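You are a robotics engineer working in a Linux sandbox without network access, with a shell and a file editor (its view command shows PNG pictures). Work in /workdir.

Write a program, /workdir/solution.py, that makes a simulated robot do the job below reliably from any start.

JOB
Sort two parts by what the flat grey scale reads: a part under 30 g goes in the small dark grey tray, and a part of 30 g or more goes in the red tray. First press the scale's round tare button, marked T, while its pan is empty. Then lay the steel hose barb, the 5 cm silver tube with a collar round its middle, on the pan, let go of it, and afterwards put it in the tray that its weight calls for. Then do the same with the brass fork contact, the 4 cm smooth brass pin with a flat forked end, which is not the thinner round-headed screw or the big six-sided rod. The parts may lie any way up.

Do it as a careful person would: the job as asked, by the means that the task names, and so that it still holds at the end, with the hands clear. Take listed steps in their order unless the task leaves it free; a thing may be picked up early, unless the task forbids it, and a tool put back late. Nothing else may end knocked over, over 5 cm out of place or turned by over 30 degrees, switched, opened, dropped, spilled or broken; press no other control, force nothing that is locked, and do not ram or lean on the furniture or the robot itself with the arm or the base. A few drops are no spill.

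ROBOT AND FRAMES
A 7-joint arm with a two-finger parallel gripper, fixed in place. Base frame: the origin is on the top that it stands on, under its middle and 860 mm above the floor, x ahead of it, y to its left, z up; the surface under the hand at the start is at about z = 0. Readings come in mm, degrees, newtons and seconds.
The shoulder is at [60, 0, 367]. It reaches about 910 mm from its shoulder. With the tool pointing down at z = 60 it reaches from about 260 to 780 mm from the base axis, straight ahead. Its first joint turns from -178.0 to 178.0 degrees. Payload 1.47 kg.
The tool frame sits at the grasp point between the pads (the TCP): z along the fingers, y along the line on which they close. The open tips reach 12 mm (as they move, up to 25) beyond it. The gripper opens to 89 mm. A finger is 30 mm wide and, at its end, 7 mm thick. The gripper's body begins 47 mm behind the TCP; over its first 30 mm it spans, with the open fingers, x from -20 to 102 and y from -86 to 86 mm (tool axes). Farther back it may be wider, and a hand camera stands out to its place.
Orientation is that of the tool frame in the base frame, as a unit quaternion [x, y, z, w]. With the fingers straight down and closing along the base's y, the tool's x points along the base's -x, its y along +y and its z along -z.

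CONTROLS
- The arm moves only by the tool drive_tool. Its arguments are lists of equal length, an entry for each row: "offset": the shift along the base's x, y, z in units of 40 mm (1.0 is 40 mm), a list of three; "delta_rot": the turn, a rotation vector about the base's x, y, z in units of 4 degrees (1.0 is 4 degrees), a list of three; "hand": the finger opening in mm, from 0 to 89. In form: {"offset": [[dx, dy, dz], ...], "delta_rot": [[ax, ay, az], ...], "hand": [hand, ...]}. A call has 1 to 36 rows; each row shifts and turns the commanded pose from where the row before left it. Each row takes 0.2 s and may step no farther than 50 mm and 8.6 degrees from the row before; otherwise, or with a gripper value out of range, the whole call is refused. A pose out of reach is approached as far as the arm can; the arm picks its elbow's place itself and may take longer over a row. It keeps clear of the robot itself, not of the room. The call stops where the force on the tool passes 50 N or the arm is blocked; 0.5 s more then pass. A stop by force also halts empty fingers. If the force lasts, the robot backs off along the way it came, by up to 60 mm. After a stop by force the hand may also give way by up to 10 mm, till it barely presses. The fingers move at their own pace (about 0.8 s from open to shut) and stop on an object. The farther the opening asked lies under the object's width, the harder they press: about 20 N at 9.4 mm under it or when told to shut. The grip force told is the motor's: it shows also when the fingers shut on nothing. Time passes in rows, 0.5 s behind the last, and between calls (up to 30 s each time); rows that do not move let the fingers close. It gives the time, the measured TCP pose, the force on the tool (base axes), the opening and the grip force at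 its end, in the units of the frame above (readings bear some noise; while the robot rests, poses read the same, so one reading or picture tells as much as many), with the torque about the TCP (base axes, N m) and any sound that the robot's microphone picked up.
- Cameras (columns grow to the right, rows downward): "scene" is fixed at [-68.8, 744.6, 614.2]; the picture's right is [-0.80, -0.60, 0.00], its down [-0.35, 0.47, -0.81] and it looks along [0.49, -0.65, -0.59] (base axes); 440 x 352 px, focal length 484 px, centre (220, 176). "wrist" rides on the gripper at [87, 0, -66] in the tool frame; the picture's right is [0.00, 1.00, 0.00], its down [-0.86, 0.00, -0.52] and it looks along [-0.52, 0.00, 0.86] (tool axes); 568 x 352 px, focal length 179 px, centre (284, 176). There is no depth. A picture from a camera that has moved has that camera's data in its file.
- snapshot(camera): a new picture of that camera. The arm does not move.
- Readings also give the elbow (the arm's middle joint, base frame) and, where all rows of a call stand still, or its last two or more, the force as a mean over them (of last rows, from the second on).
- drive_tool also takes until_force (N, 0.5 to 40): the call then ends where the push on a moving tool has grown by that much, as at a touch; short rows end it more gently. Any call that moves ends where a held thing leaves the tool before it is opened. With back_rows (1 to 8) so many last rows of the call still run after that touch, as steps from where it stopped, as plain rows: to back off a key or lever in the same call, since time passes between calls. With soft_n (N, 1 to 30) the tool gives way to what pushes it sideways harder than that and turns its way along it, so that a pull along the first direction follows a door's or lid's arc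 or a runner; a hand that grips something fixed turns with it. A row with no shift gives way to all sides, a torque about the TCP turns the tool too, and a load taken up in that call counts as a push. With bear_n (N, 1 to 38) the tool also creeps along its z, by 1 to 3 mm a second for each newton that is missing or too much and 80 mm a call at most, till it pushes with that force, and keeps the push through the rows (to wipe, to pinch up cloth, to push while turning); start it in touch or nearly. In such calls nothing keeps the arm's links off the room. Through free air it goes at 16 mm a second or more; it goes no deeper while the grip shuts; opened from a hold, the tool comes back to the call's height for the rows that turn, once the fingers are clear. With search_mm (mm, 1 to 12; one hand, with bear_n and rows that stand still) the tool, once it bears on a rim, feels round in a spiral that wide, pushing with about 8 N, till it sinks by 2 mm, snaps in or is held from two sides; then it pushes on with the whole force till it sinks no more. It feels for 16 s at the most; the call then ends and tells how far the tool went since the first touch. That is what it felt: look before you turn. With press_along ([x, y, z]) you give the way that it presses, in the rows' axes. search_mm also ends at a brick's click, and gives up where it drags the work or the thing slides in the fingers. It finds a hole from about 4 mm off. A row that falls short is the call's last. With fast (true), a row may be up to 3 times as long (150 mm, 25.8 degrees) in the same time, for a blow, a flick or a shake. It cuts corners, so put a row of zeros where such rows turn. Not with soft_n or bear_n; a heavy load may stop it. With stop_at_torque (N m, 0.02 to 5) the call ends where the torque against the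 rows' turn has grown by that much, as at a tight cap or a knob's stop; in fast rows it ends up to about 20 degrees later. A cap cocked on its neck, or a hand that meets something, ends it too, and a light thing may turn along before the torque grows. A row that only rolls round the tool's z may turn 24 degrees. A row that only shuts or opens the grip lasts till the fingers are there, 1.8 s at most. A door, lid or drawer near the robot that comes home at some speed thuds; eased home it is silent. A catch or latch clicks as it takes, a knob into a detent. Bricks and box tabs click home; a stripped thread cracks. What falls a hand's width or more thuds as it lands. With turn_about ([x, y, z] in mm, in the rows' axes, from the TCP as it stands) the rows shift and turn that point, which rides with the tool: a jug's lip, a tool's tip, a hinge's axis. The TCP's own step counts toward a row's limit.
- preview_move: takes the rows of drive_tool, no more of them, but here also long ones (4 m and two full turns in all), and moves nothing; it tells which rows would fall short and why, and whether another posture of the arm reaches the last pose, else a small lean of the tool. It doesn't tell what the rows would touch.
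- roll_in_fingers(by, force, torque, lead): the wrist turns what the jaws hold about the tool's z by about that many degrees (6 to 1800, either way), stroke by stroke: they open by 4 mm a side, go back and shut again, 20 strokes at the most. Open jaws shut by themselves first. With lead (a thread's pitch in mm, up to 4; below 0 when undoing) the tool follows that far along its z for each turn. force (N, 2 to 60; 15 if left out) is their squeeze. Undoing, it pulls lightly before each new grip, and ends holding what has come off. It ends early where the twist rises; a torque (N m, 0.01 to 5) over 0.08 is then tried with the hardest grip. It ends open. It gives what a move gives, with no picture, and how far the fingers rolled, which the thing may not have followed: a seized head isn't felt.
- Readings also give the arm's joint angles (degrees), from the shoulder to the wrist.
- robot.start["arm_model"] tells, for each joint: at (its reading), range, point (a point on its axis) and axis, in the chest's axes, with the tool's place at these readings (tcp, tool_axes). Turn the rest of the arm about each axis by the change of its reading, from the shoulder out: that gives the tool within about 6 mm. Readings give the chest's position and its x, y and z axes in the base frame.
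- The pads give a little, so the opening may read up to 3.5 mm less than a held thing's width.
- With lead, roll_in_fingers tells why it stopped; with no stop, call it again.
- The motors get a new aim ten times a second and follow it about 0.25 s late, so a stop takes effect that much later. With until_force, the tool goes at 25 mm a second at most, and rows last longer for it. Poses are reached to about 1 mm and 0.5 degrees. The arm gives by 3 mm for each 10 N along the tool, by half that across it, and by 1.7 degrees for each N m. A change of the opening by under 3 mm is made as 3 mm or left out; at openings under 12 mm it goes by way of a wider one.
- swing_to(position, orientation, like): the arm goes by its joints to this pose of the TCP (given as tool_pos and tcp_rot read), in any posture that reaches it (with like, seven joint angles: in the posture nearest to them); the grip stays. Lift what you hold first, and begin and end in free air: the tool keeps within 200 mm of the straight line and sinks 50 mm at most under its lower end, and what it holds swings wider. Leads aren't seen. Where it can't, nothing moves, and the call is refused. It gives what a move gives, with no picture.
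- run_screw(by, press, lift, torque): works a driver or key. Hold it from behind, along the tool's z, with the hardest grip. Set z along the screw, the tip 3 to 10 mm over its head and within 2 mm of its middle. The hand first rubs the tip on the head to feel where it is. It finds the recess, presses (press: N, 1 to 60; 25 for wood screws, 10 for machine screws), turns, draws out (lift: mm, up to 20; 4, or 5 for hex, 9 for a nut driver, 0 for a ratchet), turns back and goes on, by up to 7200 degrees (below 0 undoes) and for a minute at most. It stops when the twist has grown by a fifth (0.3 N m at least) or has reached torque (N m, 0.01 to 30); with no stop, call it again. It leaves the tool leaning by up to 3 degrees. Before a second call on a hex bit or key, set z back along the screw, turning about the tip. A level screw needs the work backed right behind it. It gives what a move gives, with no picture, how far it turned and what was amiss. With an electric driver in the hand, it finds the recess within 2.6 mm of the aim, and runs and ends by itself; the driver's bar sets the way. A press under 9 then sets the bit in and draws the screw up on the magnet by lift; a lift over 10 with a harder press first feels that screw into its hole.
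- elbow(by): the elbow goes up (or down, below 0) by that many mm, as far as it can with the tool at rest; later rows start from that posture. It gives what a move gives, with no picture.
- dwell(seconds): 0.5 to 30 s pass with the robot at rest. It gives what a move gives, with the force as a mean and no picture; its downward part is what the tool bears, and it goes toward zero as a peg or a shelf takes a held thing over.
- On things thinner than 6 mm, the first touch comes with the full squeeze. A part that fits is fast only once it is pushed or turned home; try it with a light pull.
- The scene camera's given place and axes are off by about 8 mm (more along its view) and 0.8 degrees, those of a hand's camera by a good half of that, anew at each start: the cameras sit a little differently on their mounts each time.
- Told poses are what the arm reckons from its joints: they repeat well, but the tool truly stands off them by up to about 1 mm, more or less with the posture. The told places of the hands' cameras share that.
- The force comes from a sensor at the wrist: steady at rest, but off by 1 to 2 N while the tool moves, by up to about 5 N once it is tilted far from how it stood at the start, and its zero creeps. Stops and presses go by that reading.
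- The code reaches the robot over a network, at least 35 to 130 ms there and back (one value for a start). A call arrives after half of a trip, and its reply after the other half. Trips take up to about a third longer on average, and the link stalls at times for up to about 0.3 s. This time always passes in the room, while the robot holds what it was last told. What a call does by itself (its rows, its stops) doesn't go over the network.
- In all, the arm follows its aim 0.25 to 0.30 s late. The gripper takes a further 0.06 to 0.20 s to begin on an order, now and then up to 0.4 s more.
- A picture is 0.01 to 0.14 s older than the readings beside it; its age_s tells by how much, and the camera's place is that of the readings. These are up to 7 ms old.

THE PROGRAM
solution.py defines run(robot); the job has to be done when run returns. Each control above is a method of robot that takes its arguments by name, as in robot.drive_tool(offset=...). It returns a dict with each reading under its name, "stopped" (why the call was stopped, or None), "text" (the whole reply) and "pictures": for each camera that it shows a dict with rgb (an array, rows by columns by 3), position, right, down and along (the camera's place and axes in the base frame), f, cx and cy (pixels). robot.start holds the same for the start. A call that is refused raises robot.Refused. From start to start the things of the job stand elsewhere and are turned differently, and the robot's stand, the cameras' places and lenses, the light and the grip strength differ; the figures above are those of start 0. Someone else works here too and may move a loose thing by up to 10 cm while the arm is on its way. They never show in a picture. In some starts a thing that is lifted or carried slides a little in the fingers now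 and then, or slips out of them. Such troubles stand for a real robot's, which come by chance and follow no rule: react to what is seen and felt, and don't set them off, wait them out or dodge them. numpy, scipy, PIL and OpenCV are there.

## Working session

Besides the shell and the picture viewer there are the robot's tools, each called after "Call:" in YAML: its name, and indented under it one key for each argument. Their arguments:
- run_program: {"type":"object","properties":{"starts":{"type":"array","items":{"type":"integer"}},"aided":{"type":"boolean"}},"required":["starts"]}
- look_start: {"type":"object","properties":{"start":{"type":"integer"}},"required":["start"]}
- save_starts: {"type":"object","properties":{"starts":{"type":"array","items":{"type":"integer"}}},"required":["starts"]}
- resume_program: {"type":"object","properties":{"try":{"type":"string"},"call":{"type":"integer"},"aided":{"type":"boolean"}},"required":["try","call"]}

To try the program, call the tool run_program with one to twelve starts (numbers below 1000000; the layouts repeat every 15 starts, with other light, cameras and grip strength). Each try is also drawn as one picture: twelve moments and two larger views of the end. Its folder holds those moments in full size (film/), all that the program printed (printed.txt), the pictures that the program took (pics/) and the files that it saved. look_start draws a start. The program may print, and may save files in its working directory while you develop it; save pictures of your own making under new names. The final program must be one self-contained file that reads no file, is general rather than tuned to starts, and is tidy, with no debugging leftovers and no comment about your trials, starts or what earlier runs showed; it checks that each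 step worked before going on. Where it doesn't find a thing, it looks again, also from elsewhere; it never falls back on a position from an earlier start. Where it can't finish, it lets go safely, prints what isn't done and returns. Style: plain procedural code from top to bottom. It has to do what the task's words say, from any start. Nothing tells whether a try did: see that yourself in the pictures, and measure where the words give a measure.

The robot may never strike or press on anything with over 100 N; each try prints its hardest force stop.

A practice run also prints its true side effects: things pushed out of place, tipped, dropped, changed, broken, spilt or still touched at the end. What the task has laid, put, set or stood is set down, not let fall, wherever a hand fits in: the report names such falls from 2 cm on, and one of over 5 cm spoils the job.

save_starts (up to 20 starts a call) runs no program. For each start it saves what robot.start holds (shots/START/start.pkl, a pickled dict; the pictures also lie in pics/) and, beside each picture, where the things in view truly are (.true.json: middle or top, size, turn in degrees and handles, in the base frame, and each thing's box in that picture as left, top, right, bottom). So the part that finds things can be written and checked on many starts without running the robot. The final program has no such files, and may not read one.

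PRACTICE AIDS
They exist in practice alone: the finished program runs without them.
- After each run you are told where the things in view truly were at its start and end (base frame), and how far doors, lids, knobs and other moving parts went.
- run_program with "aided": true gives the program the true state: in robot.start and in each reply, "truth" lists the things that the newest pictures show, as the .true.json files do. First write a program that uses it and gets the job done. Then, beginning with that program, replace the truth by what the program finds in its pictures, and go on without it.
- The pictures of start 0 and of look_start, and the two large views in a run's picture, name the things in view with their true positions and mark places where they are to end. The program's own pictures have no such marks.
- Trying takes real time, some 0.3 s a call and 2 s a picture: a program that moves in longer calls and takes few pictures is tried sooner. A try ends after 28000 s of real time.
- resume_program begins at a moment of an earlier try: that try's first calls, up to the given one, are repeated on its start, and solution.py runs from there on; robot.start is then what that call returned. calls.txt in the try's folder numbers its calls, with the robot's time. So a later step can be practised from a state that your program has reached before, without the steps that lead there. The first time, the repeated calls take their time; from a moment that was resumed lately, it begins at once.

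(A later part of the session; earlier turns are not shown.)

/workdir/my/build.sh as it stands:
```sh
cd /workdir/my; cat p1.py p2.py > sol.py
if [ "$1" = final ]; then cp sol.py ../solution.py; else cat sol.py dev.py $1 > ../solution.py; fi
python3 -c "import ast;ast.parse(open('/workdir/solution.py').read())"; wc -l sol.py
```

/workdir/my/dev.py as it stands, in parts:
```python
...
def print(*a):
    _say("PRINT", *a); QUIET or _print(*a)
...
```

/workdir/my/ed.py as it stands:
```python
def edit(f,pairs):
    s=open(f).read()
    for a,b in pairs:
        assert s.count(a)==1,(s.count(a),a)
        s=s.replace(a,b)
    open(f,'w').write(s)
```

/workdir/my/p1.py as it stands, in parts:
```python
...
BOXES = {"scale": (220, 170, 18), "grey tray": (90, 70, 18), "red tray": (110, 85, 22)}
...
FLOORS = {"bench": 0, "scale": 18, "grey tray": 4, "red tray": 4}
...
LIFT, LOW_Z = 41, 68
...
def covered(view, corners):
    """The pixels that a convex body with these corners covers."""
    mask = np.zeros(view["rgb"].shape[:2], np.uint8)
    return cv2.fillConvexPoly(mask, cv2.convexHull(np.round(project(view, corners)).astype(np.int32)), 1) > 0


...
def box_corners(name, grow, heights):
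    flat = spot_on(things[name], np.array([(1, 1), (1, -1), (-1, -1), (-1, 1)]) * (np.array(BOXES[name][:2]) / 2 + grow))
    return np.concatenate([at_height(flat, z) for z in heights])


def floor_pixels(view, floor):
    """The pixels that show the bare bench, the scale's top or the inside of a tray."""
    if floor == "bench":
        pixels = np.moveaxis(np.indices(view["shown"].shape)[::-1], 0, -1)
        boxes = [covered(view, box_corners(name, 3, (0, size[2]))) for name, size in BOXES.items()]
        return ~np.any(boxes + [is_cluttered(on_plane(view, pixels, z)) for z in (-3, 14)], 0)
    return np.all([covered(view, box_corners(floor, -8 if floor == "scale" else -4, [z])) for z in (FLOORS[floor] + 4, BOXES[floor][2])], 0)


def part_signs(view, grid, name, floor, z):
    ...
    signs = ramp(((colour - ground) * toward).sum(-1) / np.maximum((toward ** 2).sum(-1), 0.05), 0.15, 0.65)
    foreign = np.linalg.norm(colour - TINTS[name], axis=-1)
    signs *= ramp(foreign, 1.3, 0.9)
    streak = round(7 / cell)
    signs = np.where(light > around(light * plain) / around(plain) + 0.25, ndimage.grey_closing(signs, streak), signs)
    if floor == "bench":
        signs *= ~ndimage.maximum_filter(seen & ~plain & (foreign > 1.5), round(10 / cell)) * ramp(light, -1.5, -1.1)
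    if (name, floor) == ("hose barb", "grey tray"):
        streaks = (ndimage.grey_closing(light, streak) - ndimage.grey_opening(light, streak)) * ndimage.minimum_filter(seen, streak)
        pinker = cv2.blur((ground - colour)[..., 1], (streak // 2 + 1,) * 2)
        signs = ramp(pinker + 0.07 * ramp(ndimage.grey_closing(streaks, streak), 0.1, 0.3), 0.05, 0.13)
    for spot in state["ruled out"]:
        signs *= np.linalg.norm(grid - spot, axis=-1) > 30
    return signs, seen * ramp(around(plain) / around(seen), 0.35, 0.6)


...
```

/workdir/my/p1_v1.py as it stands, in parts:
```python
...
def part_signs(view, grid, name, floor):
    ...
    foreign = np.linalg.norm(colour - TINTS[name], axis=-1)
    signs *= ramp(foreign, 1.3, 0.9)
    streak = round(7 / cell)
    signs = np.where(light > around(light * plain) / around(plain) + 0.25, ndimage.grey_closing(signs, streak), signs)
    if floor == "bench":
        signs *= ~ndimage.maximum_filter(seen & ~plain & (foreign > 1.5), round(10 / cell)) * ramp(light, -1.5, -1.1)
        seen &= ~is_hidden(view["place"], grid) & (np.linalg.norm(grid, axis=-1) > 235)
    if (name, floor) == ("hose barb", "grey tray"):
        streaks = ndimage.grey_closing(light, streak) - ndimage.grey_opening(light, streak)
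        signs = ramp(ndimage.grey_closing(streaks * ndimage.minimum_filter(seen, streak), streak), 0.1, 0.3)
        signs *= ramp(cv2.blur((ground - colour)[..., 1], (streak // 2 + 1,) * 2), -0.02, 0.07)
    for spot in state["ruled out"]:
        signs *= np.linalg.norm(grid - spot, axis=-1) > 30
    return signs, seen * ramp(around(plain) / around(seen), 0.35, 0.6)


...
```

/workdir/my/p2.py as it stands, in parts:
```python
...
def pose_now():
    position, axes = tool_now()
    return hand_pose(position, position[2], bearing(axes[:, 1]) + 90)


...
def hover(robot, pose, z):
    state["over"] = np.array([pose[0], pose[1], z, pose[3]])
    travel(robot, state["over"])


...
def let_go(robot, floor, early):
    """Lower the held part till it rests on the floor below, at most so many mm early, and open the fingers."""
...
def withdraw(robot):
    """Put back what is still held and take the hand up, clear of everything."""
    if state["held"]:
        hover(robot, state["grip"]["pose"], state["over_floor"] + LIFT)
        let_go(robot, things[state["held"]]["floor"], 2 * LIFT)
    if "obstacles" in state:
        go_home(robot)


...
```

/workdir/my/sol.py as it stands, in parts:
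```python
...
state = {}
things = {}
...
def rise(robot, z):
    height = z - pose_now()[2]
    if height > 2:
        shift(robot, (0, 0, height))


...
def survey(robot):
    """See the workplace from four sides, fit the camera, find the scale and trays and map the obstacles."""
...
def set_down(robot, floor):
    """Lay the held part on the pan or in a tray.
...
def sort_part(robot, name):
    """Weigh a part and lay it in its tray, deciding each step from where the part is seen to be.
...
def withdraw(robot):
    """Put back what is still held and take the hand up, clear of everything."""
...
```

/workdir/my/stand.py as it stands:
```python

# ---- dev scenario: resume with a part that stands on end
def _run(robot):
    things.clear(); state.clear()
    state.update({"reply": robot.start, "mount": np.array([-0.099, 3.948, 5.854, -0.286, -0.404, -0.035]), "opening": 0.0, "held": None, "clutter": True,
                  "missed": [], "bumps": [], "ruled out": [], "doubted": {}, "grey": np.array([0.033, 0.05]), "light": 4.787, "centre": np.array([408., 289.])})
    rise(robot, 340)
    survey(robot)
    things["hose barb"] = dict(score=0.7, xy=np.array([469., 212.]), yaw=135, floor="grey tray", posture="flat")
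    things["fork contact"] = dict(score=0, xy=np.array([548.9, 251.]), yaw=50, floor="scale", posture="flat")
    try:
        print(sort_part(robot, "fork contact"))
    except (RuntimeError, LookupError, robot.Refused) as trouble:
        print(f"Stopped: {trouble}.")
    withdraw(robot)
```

```bash
cd /workdir; cat > my/hang.py <<'E'

# ---- dev scenario: resume with a part that hangs low in the fingers
def _run(robot):
    things.clear(); state.clear()
    state.update({"reply": robot.start, "mount": np.array([-0.399, -3.325, -0.056,  0.778, -0.248, -0.534]), "opening": 0.0, "held": "hose barb", "clutter": True,
                  "missed": [], "bumps": [], "ruled out": [], "doubted": {}, "grey": np.array([0.153, 0.082]), "light": 4.762, "centre": np.array([363.588, 343.225]),
                  "obstacles": cKDTree(np.zeros((1, 3))), "heights": np.zeros((256, 256)), "over_floor": 26.2,
                  "grip": {"square": True, "pose": np.array([269., 261, 27, 27])}})
    things.update({'scale': dict(score=.75, xy=np.array([411.922, 496.559]), yaw=315., posture="flat"),
                   'grey tray': dict(score=.8, xy=np.array([436.922, 196.559]), yaw=56., posture="flat"),
                   'red tray': dict(score=.8, xy=np.array([548.588, 319.892]), yaw=78., posture="flat"),
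                   'hose barb': dict(score=.8, xy=np.array([268.588, 261.225]), yaw=27., floor="bench", posture="flat"),
                   'fork contact': dict(score=.7, xy=np.array([590.588, 432.225]), yaw=48., floor="bench", posture="flat")})
    set_down(robot, "scale")
    rise(robot, 340)
    survey(robot)
    try:
        print(sort_part(robot, "hose barb"))
    except (RuntimeError, LookupError, robot.Refused) as trouble:
        print(f"Stopped: {trouble}.")
    withdraw(robot)
E
sh my/build.sh hang.py
```

```text
943 sol.py
```

Call:
resume_program:
  try: "023_start104"
  call: 82
  aided: true

```text
start 104: the program ran to its end; ended at 355 s after 173 calls; force stops 0; side effects: none; picture: runs/028_start104/film.png
truly, at the start (base frame, mm): parts scale tare button middle [310.0, 517.0, 19.0], slid to -0.0 (shut 0.0, open 2.0); steel hose barb middle [322.0, 321.0, 9.0], turned -135.0 degrees; parts scale pan top [423.0, 482.0, 18.0], turned -135.0 degrees; count tray top [434.0, 198.0, 4.0], turned 56.0 degrees; brass fork contact middle [587.0, 431.0, 6.0], turned -135.0 degrees; reject tray top [545.0, 320.0, 4.0], turned 77.0 degrees; heat dial of the dryer middle [427.0, 72.0, 155.0], turned to -90.0 degrees (shut -90.0, open 90.0); power switch of the dryer middle [532.0, 168.0, 150.0], turned to 9.0 degrees (shut 9.0, open -9.0); start key of the dryer middle [386.0, 17.0, 152.0], slid to -0.0 (shut 0.0, open 2.0); drawer of the parts dryer middle [479.0, 65.0, 59.0], slid to 0.0 (shut 0.0, open 160.0); parts dryer middle [540.0, 4.0, 103.0], turned -135.0 degrees; grey counting tray middle [434.0, 198.0, 9.0], turned 56.0 degrees; red tray for rejects middle [545.0, 320.0, 11.0], turned 77.0 degrees; threaded nickel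 sleeve middle [532.0, 354.0, 12.0], turned 97.0 degrees; zero key of the tester middle [770.0, 299.0, 217.0], slid to -0.0 (shut 0.0, open 2.0); lever of the compression tester middle [819.0, 180.0, 335.0], turned to -0.0 degrees (shut 0.0, open 110.0)
truly, at the end (base frame, mm): parts scale tare button middle [314.0, 518.0, 19.0], slid to -0.0 (shut 0.0, open 2.0); steel hose barb middle [453.0, 187.0, 13.0], turned 13.0 degrees; parts scale pan top [427.0, 488.0, 18.0], turned -133.0 degrees; count tray top [449.0, 189.0, 4.0], turned 44.0 degrees; brass fork contact middle [587.0, 431.0, 6.0], turned -135.0 degrees; reject tray top [545.0, 320.0, 4.0], turned 77.0 degrees; power switch of the dryer middle [532.0, 168.0, 150.0], turned to 9.0 degrees (shut 9.0, open -9.0); heat dial of the dryer middle [427.0, 72.0, 155.0], turned to -90.0 degrees (shut -90.0, open 90.0); vice jaw middle [148.0, 417.0, 70.0], slid to 0.0 (shut 0.0, open 80.0); parts scale middle [414.0, 500.0, 9.0], turned -133.0 degrees; threaded nickel sleeve middle [532.0, 354.0, 12.0], turned 97.0 degrees; grey counting tray middle [449.0, 189.0, 9.0], turned 44.0 degrees; red tray for rejects middle [545.0, 320.0, 11.0], turned 77.0 degrees; start key of the dryer middle [386.0, 17.0, 152.0], slid to -0.0 (shut 0.0, open 2.0); drawer of the parts dryer middle [479.0, 65.0, 59.0], slid to 0.0 (shut 0.0, open 160.0); vice screw bar middle [95.0, 470.0, 46.0], turned to 0.0 degrees (shut 0.0, open 200.0)
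truly, parts that move: parts scale tare button slides from 0 (shut) to 2 (open) mm: -0 at the start, -0 to 1.4 on the way, -0 at the end; heat dial of the dryer turns from -90 (shut) to 90 (open) degrees: -90 at the start, -90 to -90 on the way, -90 at the end; power switch of the dryer turns from 9 (shut) to -9 (open) degrees: 9 at the start, 9 to 9 on the way, 9 at the end; start key of the dryer slides from 0 (shut) to 2 (open) mm: -0 at the start, -0 to -0 on the way, -0 at the end; drawer of the parts dryer slides from 0 (shut) to 160 (open) mm: 0 at the start, 0 to 0 on the way, 0 at the end; zero key of the tester slides from 0 (shut) to 2 (open) mm: -0 at the start, -0 to -0 on the way, -0 at the end; lever of the compression tester turns from 0 (shut) to 110 (open) degrees: -0 at the start, -0 to -0 on the way, -0 at the end; vice jaw slides from 0 (shut) to 80 (open) mm: 0 at the start, 0 to 0 on the way, 0 at the end
The hose barb weighs 25 g.
Trying again: the hose barb slipped out of the fingers.
Trying again: the hose barb slipped out of the fingers.
grey tray
time 355.2 pictures 38
```

```bash
cd /workdir; sed -n 1,22p runs/028_start104/trace.txt | cut -c1-125; grep -E 'FIND_|PLAN|PRINT|TRUE' runs/028_start104/trace.txt | cut -c1-120
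```

```text
 114.6   at [424.4, 483.3, 68.3] yaw 45 w 14.4 F [-0.3, -0.4, -0.1] E [253.9, 164.9, 521.2] J [37, 49, 19, 93, -22, 42, 21]  
 114.6 picture 0
 114.6 FIND_BOX ['scale'] 0.73 [418.6 501.6] 316  (0.1s)
 114.6 drive [424.6 483.8  52.2  45. ] {'until_force': 4} clear 40
 116.5   at [425.5, 483.6, 60.7] yaw 45 w 14.4 F [0.1, -0.1, -0.3] E [254.2, 168.8, 515.8] J [37, 50, 19, 92, -22, 42, 22] ST
 116.5 drive [424.6 483.8  40.8  45. ] {'until_force': 2} clear 40
 117.8   at [424.6, 484.1, 60.6] yaw 45 w 14.4 F [0.2, 0.1, 0.6] E [255.1, 168.0, 516.1] J [37, 50, 19, 92, -22, 41, 21] STOP
 117.8 drive [424.6 483.8  40.8  45. ] {'until_force': 3} clear 40
 119.1   at [425.3, 484.1, 60.1] yaw 45 w 14.4 F [0.2, -0.3, 0.2] E [255.9, 167.9, 514.9] J [37, 50, 19, 92, -22, 42, 21] STO
 119.1 drive [424.6 483.8  40.8  45. ] {'until_force': 7} clear 40
 121.2   at [424.6, 484.2, 58.9] yaw 45 w 14.4 F [-0.1, -0.3, 0.7] E [253.9, 169.8, 515.1] J [37, 50, 19, 92, -22, 42, 22] ST
 122.5   at [424.6, 484.2, 58.8] yaw 45 w 26.7 F [0.0, -0.3, 0.2] E [253.9, 169.8, 515.1] J [37, 50, 19, 92, -22, 42, 22]  
 122.5 drive [424.6 483.8  87.2  45. ]  clear 40
 123.7   at [425.0, 483.0, 87.3] yaw 45 w 26.7 F [0.0, -0.1, 0.0] E [250.0, 161.0, 531.0] J [36, 47, 20, 93, -21, 44, 20]  
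 125.9   at [424.1, 483.1, 340.5] yaw 45 w 26.7 F [-0.3, -0.3, 0.1] E [198.0, 121.0, 601.0] J [34, 29, 26, 79, -12, 75, 15]  
 128.9   at [218.5, 466.9, 378.5] yaw -46 w 26.7 F [-0.1, -0.6, 0.2] E [75.0, 112.0, 643.0] J [86, 12, -7, 93, -15, 86, 127] 
 130.0   at [218.6, 467.1, 378.4] yaw -46 w 26.7 F [-0.1, -0.7, 0.1] E [75.0, 112.1, 642.0] J [86, 12, -7, 93, -15, 86, 127] 
 130.0 picture 1
 130.0 TRUE hose ([418.0, 477.0, 27.0], 43.0, 97)
 130.0 TRUE fork ([587.0, 431.0, 6.0], -135.0, 90)
 131.1   at [248.2, 494.3, 377.7] yaw -47 w 26.7 F [0.0, -0.2, -0.2] E [84.0, 144.2, 626.9] J [83, 19, -8, 84, -14, 88, 124] 
 132.2   at [248.2, 494.1, 378.5] yaw -47 w 26.7 F [-0.2, -0.4, -0.2] E [84.0, 142.9, 627.2] J [83, 19, -8, 84, -14, 88, 124]
 114.6 FIND_BOX ['scale'] 0.73 [418.6 501.6] 316  (0.1s)
 130.0 TRUE hose ([418.0, 477.0, 27.0], 43.0, 97)
 130.0 TRUE fork ([587.0, 431.0, 6.0], -135.0, 90)
 162.1 FIND_BOX ['scale'] 0.80 [415.3 499.9] 317  (0.3s)
 162.1 FIND_BOX ['grey tray'] 0.82 [436.9 196.6] 56  (0.2s)
 162.1 FIND_BOX ['red tray'] 0.85 [548.6 319.9] 78  (0.1s)
 170.6 FIND_PART ['hose barb'] 0.76 [420.3 477.9] 45 scale (0.4s)
 170.6 PLAN_GRIP ['hose barb'] [420. 478.  45.  45.] open 40 w 18 cost 0 sq (0.0s)
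 174.3 FIND_PART ['hose barb'] 0.78 [420.3 478.9] 45 scale (0.2s)
 184.6 FIND_BOX ['scale'] 0.71 [416.9 501.6] 316  (0.1s)
 195.2 TRUE hose ([427.0, 484.0, 27.0], 100.0, 97)
 195.2 FIND_PART ['hose barb'] 0.80 [429.3 485.9] 43 scale (0.4s)
 203.4 PRINT The hose barb weighs 25 g.
 203.4 PLAN_GRIP ['hose barb'] [429. 486.  45.  43.] open 40 w 18 cost 6 sq (0.0s)
 208.8 FIND_PART ['hose barb'] 0.77 [429.3 485.9] 43 scale (0.3s)
 219.2 PRINT Trying again: the hose barb slipped out of the fingers.
 223.2 TRUE hose ([436.0, 335.0, 9.0], -140.0, 97)
 223.2 FIND_PART ['hose barb'] 0.76 [438.9 335.1] 5 bench (0.5s)
 229.2 FIND_PART ['hose barb'] 0.76 [438.9 336.1] 3 bench (0.5s)
 233.7 FIND_BOX ['scale'] 0.89 [413.6 501.6] 317  (0.2s)
 238.0 FIND_PART ['hose barb'] 0.77 [438.9 336.1] 3 bench (0.4s)
 238.0 PLAN_GRIP ['hose barb'] [439. 336.  27.   3.] open 31 w 18 cost 16 sq (0.0s)
 245.0 FIND_PART ['hose barb'] 0.40 [433.9 332.1] -2 bench (0.2s)
 255.4 PRINT Trying again: the hose barb slipped out of the fingers.
 258.7 TRUE hose ([424.0, 260.0, 9.0], -30.0, 97)
 258.7 FIND_PART ['hose barb'] 0.79 [426.2 261.9] 66 bench (0.4s)
 263.7 FIND_PART ['hose barb'] 0.77 [425.2 261.9] 63 bench (0.4s)
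 268.2 FIND_BOX ['grey tray'] 0.84 [436.9 198.2] 56  (0.0s)
 270.5 FIND_PART ['hose barb'] 0.78 [425.2 261.9] 66 bench (0.4s)
 270.5 PLAN_GRIP ['hose barb'] [432. 277.  27.  66.] open 40 w 18 cost 36  (0.0s)
 274.9 FIND_PART ['hose barb'] 0.71 [425.2 261.9] 63 bench (0.2s)
 287.2 FIND_BOX ['scale'] 0.72 [416.9 501.6] 316  (0.1s)
 298.0 TRUE hose ([415.0, 476.0, 27.0], -48.0, 97)
 298.0 FIND_PART ['hose barb'] 0.82 [416.6 477.6] 47 scale (0.4s)
 303.1 FIND_PART ['hose barb'] 0.82 [415.6 477.6] 43 scale (0.4s)
 303.1 PLAN_GRIP ['hose barb'] [416. 478.  45.  43.] open 40 w 18 cost 6 sq (0.0s)
 309.3 FIND_PART ['hose barb'] 0.78 [416.6 477.6] 45 scale (0.2s)
 321.7 FIND_BOX ['grey tray'] 0.85 [451.9 189.9] 44  (0.0s)
 324.9 FIND_BOX ['grey tray'] 0.88 [451.9 189.9] 44  (0.0s)
 324.9 PLAN_PLACE ['grey tray'] [451.92133333 189.89166667  30.3        104.        ] (0.2s)
 333.9 FIND_BOX ['grey tray'] 0.70 [450.3 189.9] 44  (0.1s)
 351.2 TRUE hose ([453.0, 187.0, 13.0], 13.0, 97)
 351.2 FIND_PART ['hose barb'] 0.71 [454.9 188.9] 112 grey tray (0.4s)
 351.2 PRINT grey tray
```

```bash
cd /workdir/my
cp p1.py p1_v3.py; cp p2.py p2_v3.py
python3 - <<'E'
from ed import edit
edit('p1.py',[('''    return np.all([covered(view, box_corners(floor, -8 if floor == "scale" else -4, [z])) for z in (FLOORS[floor] + 4, BOXES[floor][2])], 0)
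''','''    margin = 8 if floor == "scale" else 4
    return np.all([covered(view, box_corners(floor, -margin, [z])) for z in (FLOORS[floor] + 4, BOXES[floor][2])], 0)
'''),
('''        streaks = (ndimage.grey_closing(light, streak) - ndimage.grey_opening(light, streak)) * ndimage.minimum_filter(seen, streak)
''','''        streaks = ndimage.grey_closing(light, streak) - ndimage.grey_opening(light, streak)
        streaks *= ndimage.minimum_filter(seen, streak)
''')])
edit('p2.py',[('''    """Put back what is still held and take the hand up, clear of everything."""
    if state["held"]:
        hover(robot, state["grip"]["pose"], state["over_floor"] + LIFT)
        let_go(robot, things[state["held"]]["floor"], 2 * LIFT)
''','''    """Lay down what is still held, if possible where it came from, and take the hand up, clear of everything."""
    if state["held"]:
        try:
            hover(robot, state["grip"]["pose"], state["over_floor"] + LIFT)
        except RuntimeError:
            state["over"] = pose_now()
    if state["held"]:
        let_go(robot, "bench", np.inf)
''')])
E
python3 -m pyflakes p1.py 2>&1 | head; sh build.sh final; python3 -m pyflakes ../solution.py 2>&1 | head; awk 'length>125{print FNR": "length}' ../solution.py | wc -l; grep -n -i -E 'start [0-9]|trial|debug|TODO|open\(' ../solution.py
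```

```text
python3.13: No module named pyflakes
949 sol.py
python3.13: No module named pyflakes
5
```

```bash
cd /workdir; python3 - <<'E'
import ast,re
s=open('solution.py').read(); t=ast.parse(s)
names=[n.name for n in t.body if isinstance(n,ast.FunctionDef)]
for n in t.body:
    if isinstance(n,ast.Assign):
        names+= [x.id for x in ast.walk(n.targets[0]) if isinstance(x,ast.Name)]
print('unused:',[n for n in names if len(re.findall(r'\b'+n+r'\b',s))<2])
for f in ast.walk(t):
    if isinstance(f,ast.FunctionDef):
        st={x.id for x in ast.walk(f) if isinstance(x,ast.Name) and isinstance(x.ctx,ast.Store)}|{a.arg for a in f.args.args}
        ld={x.id for x in ast.walk(f) if isinstance(x,ast.Name) and isinstance(x.ctx,ast.Load)}
        if st-ld-{'_'}: print(f.name,st-ld)
E
python3 - <<'E'
s=open('/workdir/my/hang.py').read()
i=s.index('    set_down(robot, "scale")')
open('/workdir/my/wd.py','w').write(s[:i].replace('269., 261, 27, 27','420., 470, 45, 45')+'    withdraw(robot)\n')
E
sh my/build.sh wd.py
```

```text
unused: ['run']
edge_points {'score'}
949 sol.py
```

Call:
resume_program:
  try: "023_start104"
  call: 82

```text
start 104: the program ran to its end; ended at 127 s after 9 calls; force stops 0; side effects: none; picture: runs/029_start104/film.png
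truly, at the start (base frame, mm): parts scale tare button middle [310.0, 517.0, 19.0], slid to -0.0 (shut 0.0, open 2.0); steel hose barb middle [322.0, 321.0, 9.0], turned -135.0 degrees; parts scale pan top [423.0, 482.0, 18.0], turned -135.0 degrees; count tray top [434.0, 198.0, 4.0], turned 56.0 degrees; brass fork contact middle [587.0, 431.0, 6.0], turned -135.0 degrees; reject tray top [545.0, 320.0, 4.0], turned 77.0 degrees; heat dial of the dryer middle [427.0, 72.0, 155.0], turned to -90.0 degrees (shut -90.0, open 90.0); power switch of the dryer middle [532.0, 168.0, 150.0], turned to 9.0 degrees (shut 9.0, open -9.0); start key of the dryer middle [386.0, 17.0, 152.0], slid to -0.0 (shut 0.0, open 2.0); drawer of the parts dryer middle [479.0, 65.0, 59.0], slid to 0.0 (shut 0.0, open 160.0); parts dryer middle [540.0, 4.0, 103.0], turned -135.0 degrees; grey counting tray middle [434.0, 198.0, 9.0], turned 56.0 degrees; red tray for rejects middle [545.0, 320.0, 11.0], turned 77.0 degrees; threaded nickel sleeve middle [532.0, 354.0, 12.0], turned 97.0 degrees; zero key of the tester middle [770.0, 299.0, 217.0], slid to -0.0 (shut 0.0, open 2.0); lever of the compression tester middle [819.0, 180.0, 335.0], turned to -0.0 degrees (shut 0.0, open 110.0)
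truly, at the end (base frame, mm): parts scale tare button middle [314.0, 518.0, 19.0], slid to -0.0 (shut 0.0, open 2.0); steel hose barb middle [414.0, 464.0, 27.0], turned 55.0 degrees; parts scale pan top [427.0, 488.0, 18.0], turned -133.0 degrees; count tray top [434.0, 198.0, 4.0], turned 56.0 degrees; brass fork contact middle [587.0, 431.0, 6.0], turned -135.0 degrees; reject tray top [545.0, 320.0, 4.0], turned 77.0 degrees; power switch of the dryer middle [532.0, 168.0, 150.0], turned to 9.0 degrees (shut 9.0, open -9.0); heat dial of the dryer middle [427.0, 72.0, 155.0], turned to -90.0 degrees (shut -90.0, open 90.0); vice jaw middle [148.0, 417.0, 70.0], slid to 0.0 (shut 0.0, open 80.0); parts scale middle [414.0, 500.0, 9.0], turned -133.0 degrees; threaded nickel sleeve middle [532.0, 354.0, 12.0], turned 97.0 degrees; grey counting tray middle [434.0, 198.0, 9.0], turned 56.0 degrees; red tray for rejects middle [545.0, 320.0, 11.0], turned 77.0 degrees; start key of the dryer middle [386.0, 17.0, 152.0], slid to -0.0 (shut 0.0, open 2.0); drawer of the parts dryer middle [479.0, 65.0, 59.0], slid to 0.0 (shut 0.0, open 160.0); vice screw bar middle [95.0, 470.0, 46.0], turned to 0.0 degrees (shut 0.0, open 200.0)
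truly, parts that move: parts scale tare button slides from 0 (shut) to 2 (open) mm: -0 at the start, -0 to -0 on the way, -0 at the end; heat dial of the dryer turns from -90 (shut) to 90 (open) degrees: -90 at the start, -90 to -90 on the way, -90 at the end; power switch of the dryer turns from 9 (shut) to -9 (open) degrees: 9 at the start, 9 to 9 on the way, 9 at the end; start key of the dryer slides from 0 (shut) to 2 (open) mm: -0 at the start, -0 to -0 on the way, -0 at the end; drawer of the parts dryer slides from 0 (shut) to 160 (open) mm: 0 at the start, 0 to 0 on the way, 0 at the end; zero key of the tester slides from 0 (shut) to 2 (open) mm: -0 at the start, -0 to -0 on the way, -0 at the end; lever of the compression tester turns from 0 (shut) to 110 (open) degrees: -0 at the start, -0 to -0 on the way, -0 at the end; vice jaw slides from 0 (shut) to 80 (open) mm: 0 at the start, 0 to 0 on the way, 0 at the end
time 126.6 pictures 0
```

```bash
cd /workdir; sh my/build.sh final; cp solution.py my/final_a.py; tail -25 solution.py
```

```text
949 sol.py


def run(robot):
    things.clear()
    state.clear()
    state.update({"reply": robot.start, "mount": np.zeros(6), "opening": 0.0, "held": None, "clutter": True,
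                  "missed": [], "bumps": [], "ruled out": [], "doubted": {}})
    to_do = ["tare the scale"] + [f"weigh and sort the {name}" for name in PARTS]
    try:
        rise(robot, 340)
        find_workplace(robot)
        views = survey(robot)
        for name in PARTS:
            things[name] = find_part(views, name, state["centre"], 350)
        tare(robot)
        to_do.pop(0)
        for name in PARTS:
            print(f"The {name} lies in the {sort_part(robot, name)}.")
            to_do.pop(0)
    except (RuntimeError, LookupError, robot.Refused) as trouble:
        print(f"Stopped: {trouble}. Not done: {'; '.join(to_do)}.")
    try:
        withdraw(robot)
    except (RuntimeError, robot.Refused) as trouble:
        print(f"The hand could not withdraw: {trouble}.")
```

Call:
run_program:
  starts: [130,131,132,133,134,135,136,137,138,139,140,141]

```text
start 130: the program ran to its end; ended at 239 s after 174 calls; force stops 0; side effects: none; picture: runs/030_start130/film.png
truly, at the start (base frame, mm): parts scale tare button middle [275.0, 411.0, 19.0], slid to -0.0 (shut 0.0, open 2.0); steel hose barb middle [286.0, 215.0, 9.0], turned -135.0 degrees; parts scale pan top [387.0, 376.0, 18.0], turned -135.0 degrees; count tray top [348.0, 164.0, 4.0], turned -21.0 degrees; brass fork contact middle [551.0, 325.0, 6.0], turned -135.0 degrees; reject tray top [556.0, 168.0, 4.0], turned 104.0 degrees; power switch of the dryer middle [497.0, 62.0, 150.0], turned to 9.0 degrees (shut 9.0, open -9.0); heat dial of the dryer middle [392.0, -34.0, 155.0], turned to -90.0 degrees (shut -90.0, open 90.0); start key of the dryer middle [351.0, -89.0, 152.0], slid to -0.0 (shut 0.0, open 2.0); grey counting tray middle [348.0, 164.0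, 9.0], turned -21.0 degrees; drawer of the parts dryer middle [444.0, -41.0, 59.0], slid to 0.0 (shut 0.0, open 160.0); parts dryer middle [505.0, -102.0, 103.0], turned -135.0 degrees; red tray for rejects middle [556.0, 168.0, 11.0], turned 104.0 degrees; zero key of the tester middle [735.0, 193.0, 217.0], slid to -0.0 (shut 0.0, open 2.0); parts scale middle [375.0, 389.0, 9.0], turned -135.0 degrees; ram of the tester middle [774.0, 159.0, 238.0], slid to -0.0 (shut 0.0, open 76.0)
truly, at the end (base frame, mm): parts scale tare button middle [275.0, 411.0, 19.0], slid to -0.0 (shut 0.0, open 2.0); steel hose barb middle [353.0, 162.0, 13.0], turned 93.0 degrees; parts scale pan top [387.0, 376.0, 18.0], turned -135.0 degrees; count tray top [348.0, 164.0, 4.0], turned -21.0 degrees; brass fork contact middle [562.0, 156.0, 10.0], turned -146.0 degrees; reject tray top [556.0, 168.0, 4.0], turned 104.0 degrees; power switch of the dryer middle [497.0, 62.0, 150.0], turned to 9.0 degrees (shut 9.0, open -9.0); parts scale middle [375.0, 389.0, 9.0], turned -135.0 degrees; grey counting tray middle [348.0, 164.0, 9.0], turned -21.0 degrees; threaded nickel sleeve middle [529.0, 193.0, 12.0], turned 124.0 degrees; red tray for rejects middle [556.0, 168.0, 11.0], turned 104.0 degrees; zero key of the tester middle [735.0, 193.0, 217.0], slid to -0.0 (shut 0.0, open 2.0); heat dial of the dryer middle [392.0, -34.0, 155.0], turned to -90.0 degrees (shut -90.0, open 90.0); vice jaw middle [113.0, 311.0, 70.0], slid to 0.0 (shut 0.0, open 80.0); pen middle [648.0, 306.0, 5.0], turned -131.0 degrees; ram of the tester middle [774.0, 159.0, 238.0], slid to -0.0 (shut 0.0, open 76.0)
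truly, parts that move: parts scale tare button slides from 0 (shut) to 2 (open) mm: -0 at the start, -0 to 1.4 on the way, -0 at the end; power switch of the dryer turns from 9 (shut) to -9 (open) degrees: 9 at the start, 9 to 9 on the way, 9 at the end; heat dial of the dryer turns from -90 (shut) to 90 (open) degrees: -90 at the start, -90 to -90 on the way, -90 at the end; start key of the dryer slides from 0 (shut) to 2 (open) mm: -0 at the start, -0 to -0 on the way, -0 at the end; drawer of the parts dryer slides from 0 (shut) to 160 (open) mm: 0 at the start, 0 to 0 on the way, 0 at the end; zero key of the tester slides from 0 (shut) to 2 (open) mm: -0 at the start, -0 to -0 on the way, -0 at the end; ram of the tester slides from 0 (shut) to 76 (open) mm: -0 at the start, -0 to -0 on the way, -0 at the end; bottom second small parts cabinet drawer slides from 0 (shut) to 125 (open) mm: 0 at the start, 0 to 0 on the way, 0 at the end
The hose barb weighs 25 g.
Trying again: the grey tray doesn't show where it was.
The hose barb lies in the grey tray.
The fork contact weighs 36 g.
The fork contact lies in the red tray.

start 131: the program ran to its end; ended at 235 s after 163 calls; force stops 0; side effects: none; picture: runs/030_start131/film.png
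truly, at the start (base frame, mm): parts scale tare button middle [310.0, 446.0, 19.0], slid to -0.0 (shut 0.0, open 2.0); steel hose barb middle [322.0, 251.0, 9.0], turned -135.0 degrees; parts scale pan top [423.0, 412.0, 18.0], turned -135.0 degrees; count tray top [468.0, 214.0, 4.0], turned -45.0 degrees; brass fork contact middle [587.0, 361.0, 6.0], turned -135.0 degrees; reject tray top [610.0, 183.0, 4.0], turned -136.0 degrees; zero key of the tester middle [770.0, 228.0, 217.0], slid to -0.0 (shut 0.0, open 2.0); power switch of the dryer middle [532.0, 97.0, 150.0], turned to 9.0 degrees (shut 9.0, open -9.0); red tray for rejects middle [610.0, 183.0, 11.0], turned -136.0 degrees; ram of the tester middle [810.0, 195.0, 238.0], slid to -0.0 (shut 0.0, open 76.0); threaded nickel sleeve middle [603.0, 148.0, 12.0], turned -116.0 degrees; grey counting tray middle [468.0, 214.0, 9.0], turned -45.0 degrees; pen middle [684.0, 342.0, 5.0], turned -131.0 degrees; batch card middle [730.0, 289.0, 0.0], turned -131.0 degrees; parts scale middle [410.0, 424.0, 9.0], turned -135.0 degrees; lever of the compression tester middle [819.0, 110.0, 335.0], turned to -0.0 degrees (shut 0.0, open 110.0)
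truly, at the end (base frame, mm): parts scale tare button middle [310.0, 446.0, 19.0], slid to -0.0 (shut 0.0, open 2.0); steel hose barb middle [474.0, 211.0, 13.0], turned -45.0 degrees; parts scale pan top [423.0, 412.0, 18.0], turned -135.0 degrees; count tray top [468.0, 214.0, 4.0], turned -45.0 degrees; brass fork contact middle [620.0, 190.0, 10.0], turned -71.0 degrees; reject tray top [610.0, 183.0, 4.0], turned -136.0 degrees; power switch of the dryer middle [532.0, 97.0, 150.0], turned to 9.0 degrees (shut 9.0, open -9.0); grey counting tray middle [468.0, 214.0, 9.0], turned -45.0 degrees; parts scale middle [410.0, 424.0, 9.0], turned -135.0 degrees; heat dial of the dryer middle [427.0, 1.0, 155.0], turned to -90.0 degrees (shut -90.0, open 90.0); vice jaw middle [148.0, 347.0, 70.0], slid to 0.0 (shut 0.0, open 80.0); red tray for rejects middle [610.0, 183.0, 11.0], turned -136.0 degrees; start key of the dryer middle [386.0, -54.0, 152.0], slid to -0.0 (shut 0.0, open 2.0); threaded nickel sleeve middle [603.0, 148.0, 12.0], turned -116.0 degrees; drawer of the parts dryer middle [479.0, -6.0, 59.0], slid to 0.0 (shut 0.0, open 160.0); pen middle [684.0, 342.0, 5.0], turned -131.0 degrees
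truly, parts that move: parts scale tare button slides from 0 (shut) to 2 (open) mm: -0 at the start, -0 to 1.4 on the way, -0 at the end; zero key of the tester slides from 0 (shut) to 2 (open) mm: -0 at the start, -0 to -0 on the way, -0 at the end; power switch of the dryer turns from 9 (shut) to -9 (open) degrees: 9 at the start, 9 to 9 on the way, 9 at the end; ram of the tester slides from 0 (shut) to 76 (open) mm: -0 at the start, -0 to -0 on the way, -0 at the end; lever of the compression tester turns from 0 (shut) to 110 (open) degrees: -0 at the start, -0 to -0 on the way, -0 at the end; heat dial of the dryer turns from -90 (shut) to 90 (open) degrees: -90 at the start, -90 to -90 on the way, -90 at the end; start key of the dryer slides from 0 (shut) to 2 (open) mm: -0 at the start, -0 to -0 on the way, -0 at the end; drawer of the parts dryer slides from 0 (shut) to 160 (open) mm: 0 at the start, 0 to 0 on the way, 0 at the end
The hose barb weighs 25 g.
The hose barb lies in the grey tray.
The fork contact weighs 36 g.
The fork contact lies in the red tray.

start 132: the program ran to its end; ended at 244 s after 169 calls; force stops 0; side effects: none; picture: runs/030_start132/film.png
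truly, at the start (base frame, mm): parts scale tare button middle [275.0, 411.0, 19.0], slid to -0.0 (shut 0.0, open 2.0); steel hose barb middle [286.0, 215.0, 9.0], turned -135.0 degrees; parts scale pan top [387.0, 376.0, 18.0], turned -135.0 degrees; count tray top [298.0, 35.0, 4.0], turned -150.0 degrees; brass fork contact middle [551.0, 325.0, 6.0], turned -135.0 degrees; reject tray top [497.0, 248.0, 4.0], turned -129.0 degrees; vice jaw middle [113.0, 311.0, 70.0], slid to 0.0 (shut 0.0, open 80.0); vice screw bar middle [60.0, 364.0, 46.0], turned to 0.0 degrees (shut 0.0, open 200.0); parts scale middle [375.0, 389.0, 9.0], turned -135.0 degrees; red tray for rejects middle [497.0, 248.0, 11.0], turned -129.0 degrees
truly, at the end (base frame, mm): parts scale tare button middle [275.0, 411.0, 19.0], slid to -0.0 (shut 0.0, open 2.0); steel hose barb middle [291.0, 30.0, 13.0], turned -150.0 degrees; parts scale pan top [387.0, 376.0, 18.0], turned -135.0 degrees; count tray top [298.0, 35.0, 4.0], turned -150.0 degrees; brass fork contact middle [504.0, 257.0, 10.0], turned -130.0 degrees; reject tray top [497.0, 248.0, 4.0], turned -129.0 degrees; parts scale middle [375.0, 389.0, 9.0], turned -135.0 degrees; power switch of the dryer middle [497.0, 62.0, 150.0], turned to 9.0 degrees (shut 9.0, open -9.0); red tray for rejects middle [497.0, 248.0, 11.0], turned -129.0 degrees; threaded nickel sleeve middle [493.0, 212.0, 12.0], turned -109.0 degrees; vice jaw middle [113.0, 311.0, 70.0], slid to 0.0 (shut 0.0, open 80.0); zero key of the tester middle [735.0, 193.0, 217.0], slid to -0.0 (shut 0.0, open 2.0); heat dial of the dryer middle [392.0, -34.0, 155.0], turned to -90.0 degrees (shut -90.0, open 90.0); pen middle [648.0, 306.0, 5.0], turned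 -131.0 degrees; vice screw bar middle [60.0, 364.0, 46.0], turned to 0.0 degrees (shut 0.0, open 200.0); grey counting tray middle [298.0, 35.0, 9.0], turned -150.0 degrees
truly, parts that move: parts scale tare button slides from 0 (shut) to 2 (open) mm: -0 at the start, -0 to 1.4 on the way, -0 at the end; vice jaw slides from 0 (shut) to 80 (open) mm: 0 at the start, 0 to 0 on the way, 0 at the end; vice screw bar turns from 0 (shut) to 200 (open) degrees: 0 at the start, 0 to 0 on the way, 0 at the end; power switch of the dryer turns from 9 (shut) to -9 (open) degrees: 9 at the start, 9 to 9 on the way, 9 at the end; heat dial of the dryer turns from -90 (shut) to 90 (open) degrees: -90 at the start, -90 to -90 on the way, -90 at the end; zero key of the tester slides from 0 (shut) to 2 (open) mm: -0 at the start, -0 to -0 on the way, -0 at the end; drawer of the parts dryer slides from 0 (shut) to 160 (open) mm: 0 at the start, 0 to 0 on the way, 0 at the end; start key of the dryer slides from 0 (shut) to 2 (open) mm: -0 at the start, -0 to -0 on the way, -0 at the end
The hose barb weighs 25 g.
The hose barb lies in the grey tray.
The fork contact weighs 36 g.
The fork contact lies in the red tray.

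start 133: the program ran to its end; ended at 232 s after 162 calls; force stops 0; side effects: none; picture: runs/030_start133/film.png
truly, at the start (base frame, mm): parts scale tare button middle [310.0, 446.0, 19.0], slid to -0.0 (shut 0.0, open 2.0); steel hose barb middle [322.0, 251.0, 9.0], turned -135.0 degrees; parts scale pan top [423.0, 412.0, 18.0], turned -135.0 degrees; count tray top [391.0, 145.0, 4.0], turned -89.0 degrees; brass fork contact middle [587.0, 361.0, 6.0], turned -135.0 degrees; reject tray top [503.0, 230.0, 4.0], turned 119.0 degrees; heat dial of the dryer middle [427.0, 1.0, 155.0], turned to -90.0 degrees (shut -90.0, open 90.0); start key of the dryer middle [386.0, -54.0, 152.0], slid to -0.0 (shut 0.0, open 2.0); parts dryer middle [540.0, -66.0, 103.0], turned -135.0 degrees; power switch of the dryer middle [532.0, 97.0, 150.0], turned to 9.0 degrees (shut 9.0, open -9.0); drawer of the parts dryer middle [479.0, -6.0, 59.0], slid to 0.0 (shut 0.0, open 160.0); grey counting tray middle [391.0, 145.0, 9.0], turned -89.0 degrees; red tray for rejects middle [503.0, 230.0, 11.0], turned 119.0 degrees; parts dryer plug middle [840.0, -62.0, 170.0], turned -135.0 degrees; threaded nickel sleeve middle [471.0, 246.0, 12.0], turned 139.0 degrees; parts dryer cord middle [794.0, -55.0, 39.0]
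truly, at the end (base frame, mm): parts scale tare button middle [310.0, 446.0, 19.0], slid to -0.0 (shut 0.0, open 2.0); steel hose barb middle [394.0, 142.0, 13.0], turned -20.0 degrees; parts scale pan top [423.0, 412.0, 18.0], turned -135.0 degrees; count tray top [390.0, 145.0, 4.0], turned -89.0 degrees; brass fork contact middle [508.0, 219.0, 10.0], turned -132.0 degrees; reject tray top [503.0, 230.0, 4.0], turned 119.0 degrees; power switch of the dryer middle [532.0, 97.0, 150.0], turned to 9.0 degrees (shut 9.0, open -9.0); parts scale middle [410.0, 424.0, 9.0], turned -135.0 degrees; threaded nickel sleeve middle [471.0, 246.0, 12.0], turned 139.0 degrees; red tray for rejects middle [503.0, 230.0, 11.0], turned 119.0 degrees; vice jaw middle [148.0, 347.0, 70.0], slid to 0.0 (shut 0.0, open 80.0); grey counting tray middle [390.0, 145.0, 9.0], turned -89.0 degrees; heat dial of the dryer middle [427.0, 1.0, 155.0], turned to -90.0 degrees (shut -90.0, open 90.0); vice screw bar middle [95.0, 400.0, 46.0], turned to 0.0 degrees (shut 0.0, open 200.0); start key of the dryer middle [386.0, -54.0, 152.0], slid to -0.0 (shut 0.0, open 2.0); drawer of the parts dryer middle [479.0, -6.0, 59.0], slid to 0.0 (shut 0.0, open 160.0)
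truly, parts that move: parts scale tare button slides from 0 (shut) to 2 (open) mm: -0 at the start, -0 to 1.5 on the way, -0 at the end; heat dial of the dryer turns from -90 (shut) to 90 (open) degrees: -90 at the start, -90 to -90 on the way, -90 at the end; start key of the dryer slides from 0 (shut) to 2 (open) mm: -0 at the start, -0 to -0 on the way, -0 at the end; power switch of the dryer turns from 9 (shut) to -9 (open) degrees: 9 at the start, 9 to 9 on the way, 9 at the end; drawer of the parts dryer slides from 0 (shut) to 160 (open) mm: 0 at the start, 0 to 0 on the way, 0 at the end; vice jaw slides from 0 (shut) to 80 (open) mm: 0 at the start, 0 to 0 on the way, 0 at the end; zero key of the tester slides from 0 (shut) to 2 (open) mm: -0 at the start, -0 to -0 on the way, -0 at the end; vice screw bar turns from 0 (shut) to 200 (open) degrees: 0 at the start, 0 to 0 on the way, 0 at the end
The hose barb weighs 25 g.
The hose barb lies in the grey tray.
The fork contact weighs 36 g.
The fork contact lies in the red tray.

start 134: the program ran to its end; ended at 247 s after 167 calls; force stops 0; side effects: none; picture: runs/030_start134/film.png
truly, at the start (base frame, mm): parts scale tare button middle [310.0, 517.0, 19.0], slid to -0.0 (shut 0.0, open 2.0); steel hose barb middle [322.0, 321.0, 9.0], turned -135.0 degrees; parts scale pan top [423.0, 482.0, 18.0], turned -135.0 degrees; count tray top [434.0, 198.0, 4.0], turned 56.0 degrees; brass fork contact middle [587.0, 431.0, 6.0], turned -135.0 degrees; reject tray top [545.0, 320.0, 4.0], turned 77.0 degrees; heat dial of the dryer middle [427.0, 72.0, 155.0], turned to -90.0 degrees (shut -90.0, open 90.0); power switch of the dryer middle [532.0, 168.0, 150.0], turned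 to 9.0 degrees (shut 9.0, open -9.0); grey counting tray middle [434.0, 198.0, 9.0], turned 56.0 degrees; start key of the dryer middle [386.0, 17.0, 152.0], slid to -0.0 (shut 0.0, open 2.0); drawer of the parts dryer middle [479.0, 65.0, 59.0], slid to 0.0 (shut 0.0, open 160.0); threaded nickel sleeve middle [532.0, 354.0, 12.0], turned 97.0 degrees; red tray for rejects middle [545.0, 320.0, 11.0], turned 77.0 degrees; vice jaw middle [148.0, 418.0, 70.0], slid to 0.0 (shut 0.0, open 80.0); parts scale middle [410.0, 495.0, 9.0], turned -135.0 degrees; parts dryer middle [540.0, 4.0, 103.0], turned -135.0 degrees
truly, at the end (base frame, mm): parts scale tare button middle [310.0, 517.0, 19.0], slid to -0.0 (shut 0.0, open 2.0); steel hose barb middle [439.0, 201.0, 13.0], turned -66.0 degrees; parts scale pan top [423.0, 482.0, 18.0], turned -135.0 degrees; count tray top [434.0, 198.0, 4.0], turned 56.0 degrees; brass fork contact middle [547.0, 308.0, 10.0], turned 171.0 degrees; reject tray top [545.0, 320.0, 4.0], turned 77.0 degrees; power switch of the dryer middle [532.0, 168.0, 150.0], turned to 9.0 degrees (shut 9.0, open -9.0); vice jaw middle [148.0, 418.0, 70.0], slid to 0.0 (shut 0.0, open 80.0); heat dial of the dryer middle [427.0, 72.0, 155.0], turned to -90.0 degrees (shut -90.0, open 90.0); parts scale middle [410.0, 495.0, 9.0], turned -135.0 degrees; threaded nickel sleeve middle [532.0, 354.0, 12.0], turned 97.0 degrees; grey counting tray middle [434.0, 198.0, 9.0], turned 56.0 degrees; red tray for rejects middle [545.0, 320.0, 11.0], turned 77.0 degrees; start key of the dryer middle [386.0, 17.0, 152.0], slid to -0.0 (shut 0.0, open 2.0); vice screw bar middle [95.0, 470.0, 46.0], turned to 0.0 degrees (shut 0.0, open 200.0); drawer of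 the parts dryer middle [479.0, 65.0, 59.0], slid to 0.0 (shut 0.0, open 160.0)
truly, parts that move: parts scale tare button slides from 0 (shut) to 2 (open) mm: -0 at the start, -0 to 1.4 on the way, -0 at the end; heat dial of the dryer turns from -90 (shut) to 90 (open) degrees: -90 at the start, -90 to -90 on the way, -90 at the end; power switch of the dryer turns from 9 (shut) to -9 (open) degrees: 9 at the start, 9 to 9 on the way, 9 at the end; start key of the dryer slides from 0 (shut) to 2 (open) mm: -0 at the start, -0 to -0 on the way, -0 at the end; drawer of the parts dryer slides from 0 (shut) to 160 (open) mm: 0 at the start, 0 to 0 on the way, 0 at the end; vice jaw slides from 0 (shut) to 80 (open) mm: 0 at the start, 0 to 0 on the way, 0 at the end; vice screw bar turns from 0 (shut) to 200 (open) degrees: 0 at the start, 0 to 0 on the way, 0 at the end; zero key of the tester slides from 0 (shut) to 2 (open) mm: -0 at the start, -0 to -0 on the way, -0 at the end
The hose barb weighs 25 g.
The hose barb lies in the grey tray.
The fork contact weighs 36 g.
Trying again: the red tray doesn't show where it was.
The fork contact lies in the red tray.

start 135: the program ran to its end; ended at 246 s after 179 calls; force stops 0; side effects: none; picture: runs/030_start135/film.png
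truly, at the start (base frame, mm): parts scale tare button middle [310.0, 446.0, 19.0], slid to -0.0 (shut 0.0, open 2.0); steel hose barb middle [322.0, 251.0, 9.0], turned -135.0 degrees; parts scale pan top [423.0, 412.0, 18.0], turned -135.0 degrees; count tray top [384.0, 67.0, 4.0], turned -98.0 degrees; brass fork contact middle [587.0, 361.0, 6.0], turned -135.0 degrees; reject tray top [561.0, 249.0, 4.0], turned 123.0 degrees; parts scale middle [410.0, 424.0, 9.0], turned -135.0 degrees; vice jaw middle [148.0, 347.0, 70.0], slid to 0.0 (shut 0.0, open 80.0); threaded nickel sleeve middle [528.0, 263.0, 12.0], turned 143.0 degrees; vice screw bar middle [95.0, 400.0, 46.0], turned to 0.0 degrees (shut 0.0, open 200.0); red tray for rejects middle [561.0, 249.0, 11.0], turned 123.0 degrees; power switch of the dryer middle [532.0, 97.0, 150.0], turned to 9.0 degrees (shut 9.0, open -9.0); grey counting tray middle [384.0, 67.0, 9.0], turned -98.0 degrees; heat dial of the dryer middle [427.0, 1.0, 155.0], turned to -90.0 degrees (shut -90.0, open 90.0); pen middle [684.0, 342.0, 5.0], turned -131.0 degrees; drawer of the parts dryer middle [479.0, -6.0, 59.0], slid to 0.0 (shut 0.0, open 160.0)
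truly, at the end (base frame, mm): parts scale tare button middle [310.0, 446.0, 19.0], slid to -0.0 (shut 0.0, open 2.0); steel hose barb middle [383.0, 72.0, 13.0], turned -38.0 degrees; parts scale pan top [423.0, 412.0, 18.0], turned -135.0 degrees; count tray top [384.0, 67.0, 4.0], turned -98.0 degrees; brass fork contact middle [570.0, 241.0, 10.0], turned -142.0 degrees; reject tray top [561.0, 249.0, 4.0], turned 123.0 degrees; power switch of the dryer middle [532.0, 97.0, 150.0], turned to 9.0 degrees (shut 9.0, open -9.0); parts scale middle [410.0, 424.0, 9.0], turned -135.0 degrees; threaded nickel sleeve middle [528.0, 263.0, 12.0], turned 143.0 degrees; vice jaw middle [148.0, 347.0, 70.0], slid to 0.0 (shut 0.0, open 80.0); heat dial of the dryer middle [427.0, 1.0, 155.0], turned to -90.0 degrees (shut -90.0, open 90.0); red tray for rejects middle [561.0, 249.0, 11.0], turned 123.0 degrees; grey counting tray middle [384.0, 67.0, 9.0], turned -98.0 degrees; start key of the dryer middle [386.0, -54.0, 152.0], slid to -0.0 (shut 0.0, open 2.0); vice screw bar middle [95.0, 400.0, 46.0], turned to 0.0 degrees (shut 0.0, open 200.0); drawer of the parts dryer middle [479.0, -6.0, 59.0], slid to 0.0 (shut 0.0, open 160.0)
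truly, parts that move: parts scale tare button slides from 0 (shut) to 2 (open) mm: -0 at the start, -0 to 1.3 on the way, -0 at the end; vice jaw slides from 0 (shut) to 80 (open) mm: 0 at the start, 0 to 0 on the way, 0 at the end; vice screw bar turns from 0 (shut) to 200 (open) degrees: 0 at the start, 0 to 0 on the way, 0 at the end; power switch of the dryer turns from 9 (shut) to -9 (open) degrees: 9 at the start, 9 to 9 on the way, 9 at the end; heat dial of the dryer turns from -90 (shut) to 90 (open) degrees: -90 at the start, -90 to -90 on the way, -90 at the end; drawer of the parts dryer slides from 0 (shut) to 160 (open) mm: 0 at the start, 0 to 0 on the way, 0 at the end; start key of the dryer slides from 0 (shut) to 2 (open) mm: -0 at the start, -0 to -0 on the way, -0 at the end; lever of the compression tester turns from 0 (shut) to 110 (open) degrees: -0 at the start, -0 to -0 on the way, -0 at the end
The hose barb weighs 25 g.
The hose barb lies in the grey tray.
The fork contact weighs 36 g.
The fork contact lies in the red tray.

start 136: the program ran to its end; ended at 273 s after 176 calls; force stops 0; side effects: none; picture: runs/030_start136/film.png
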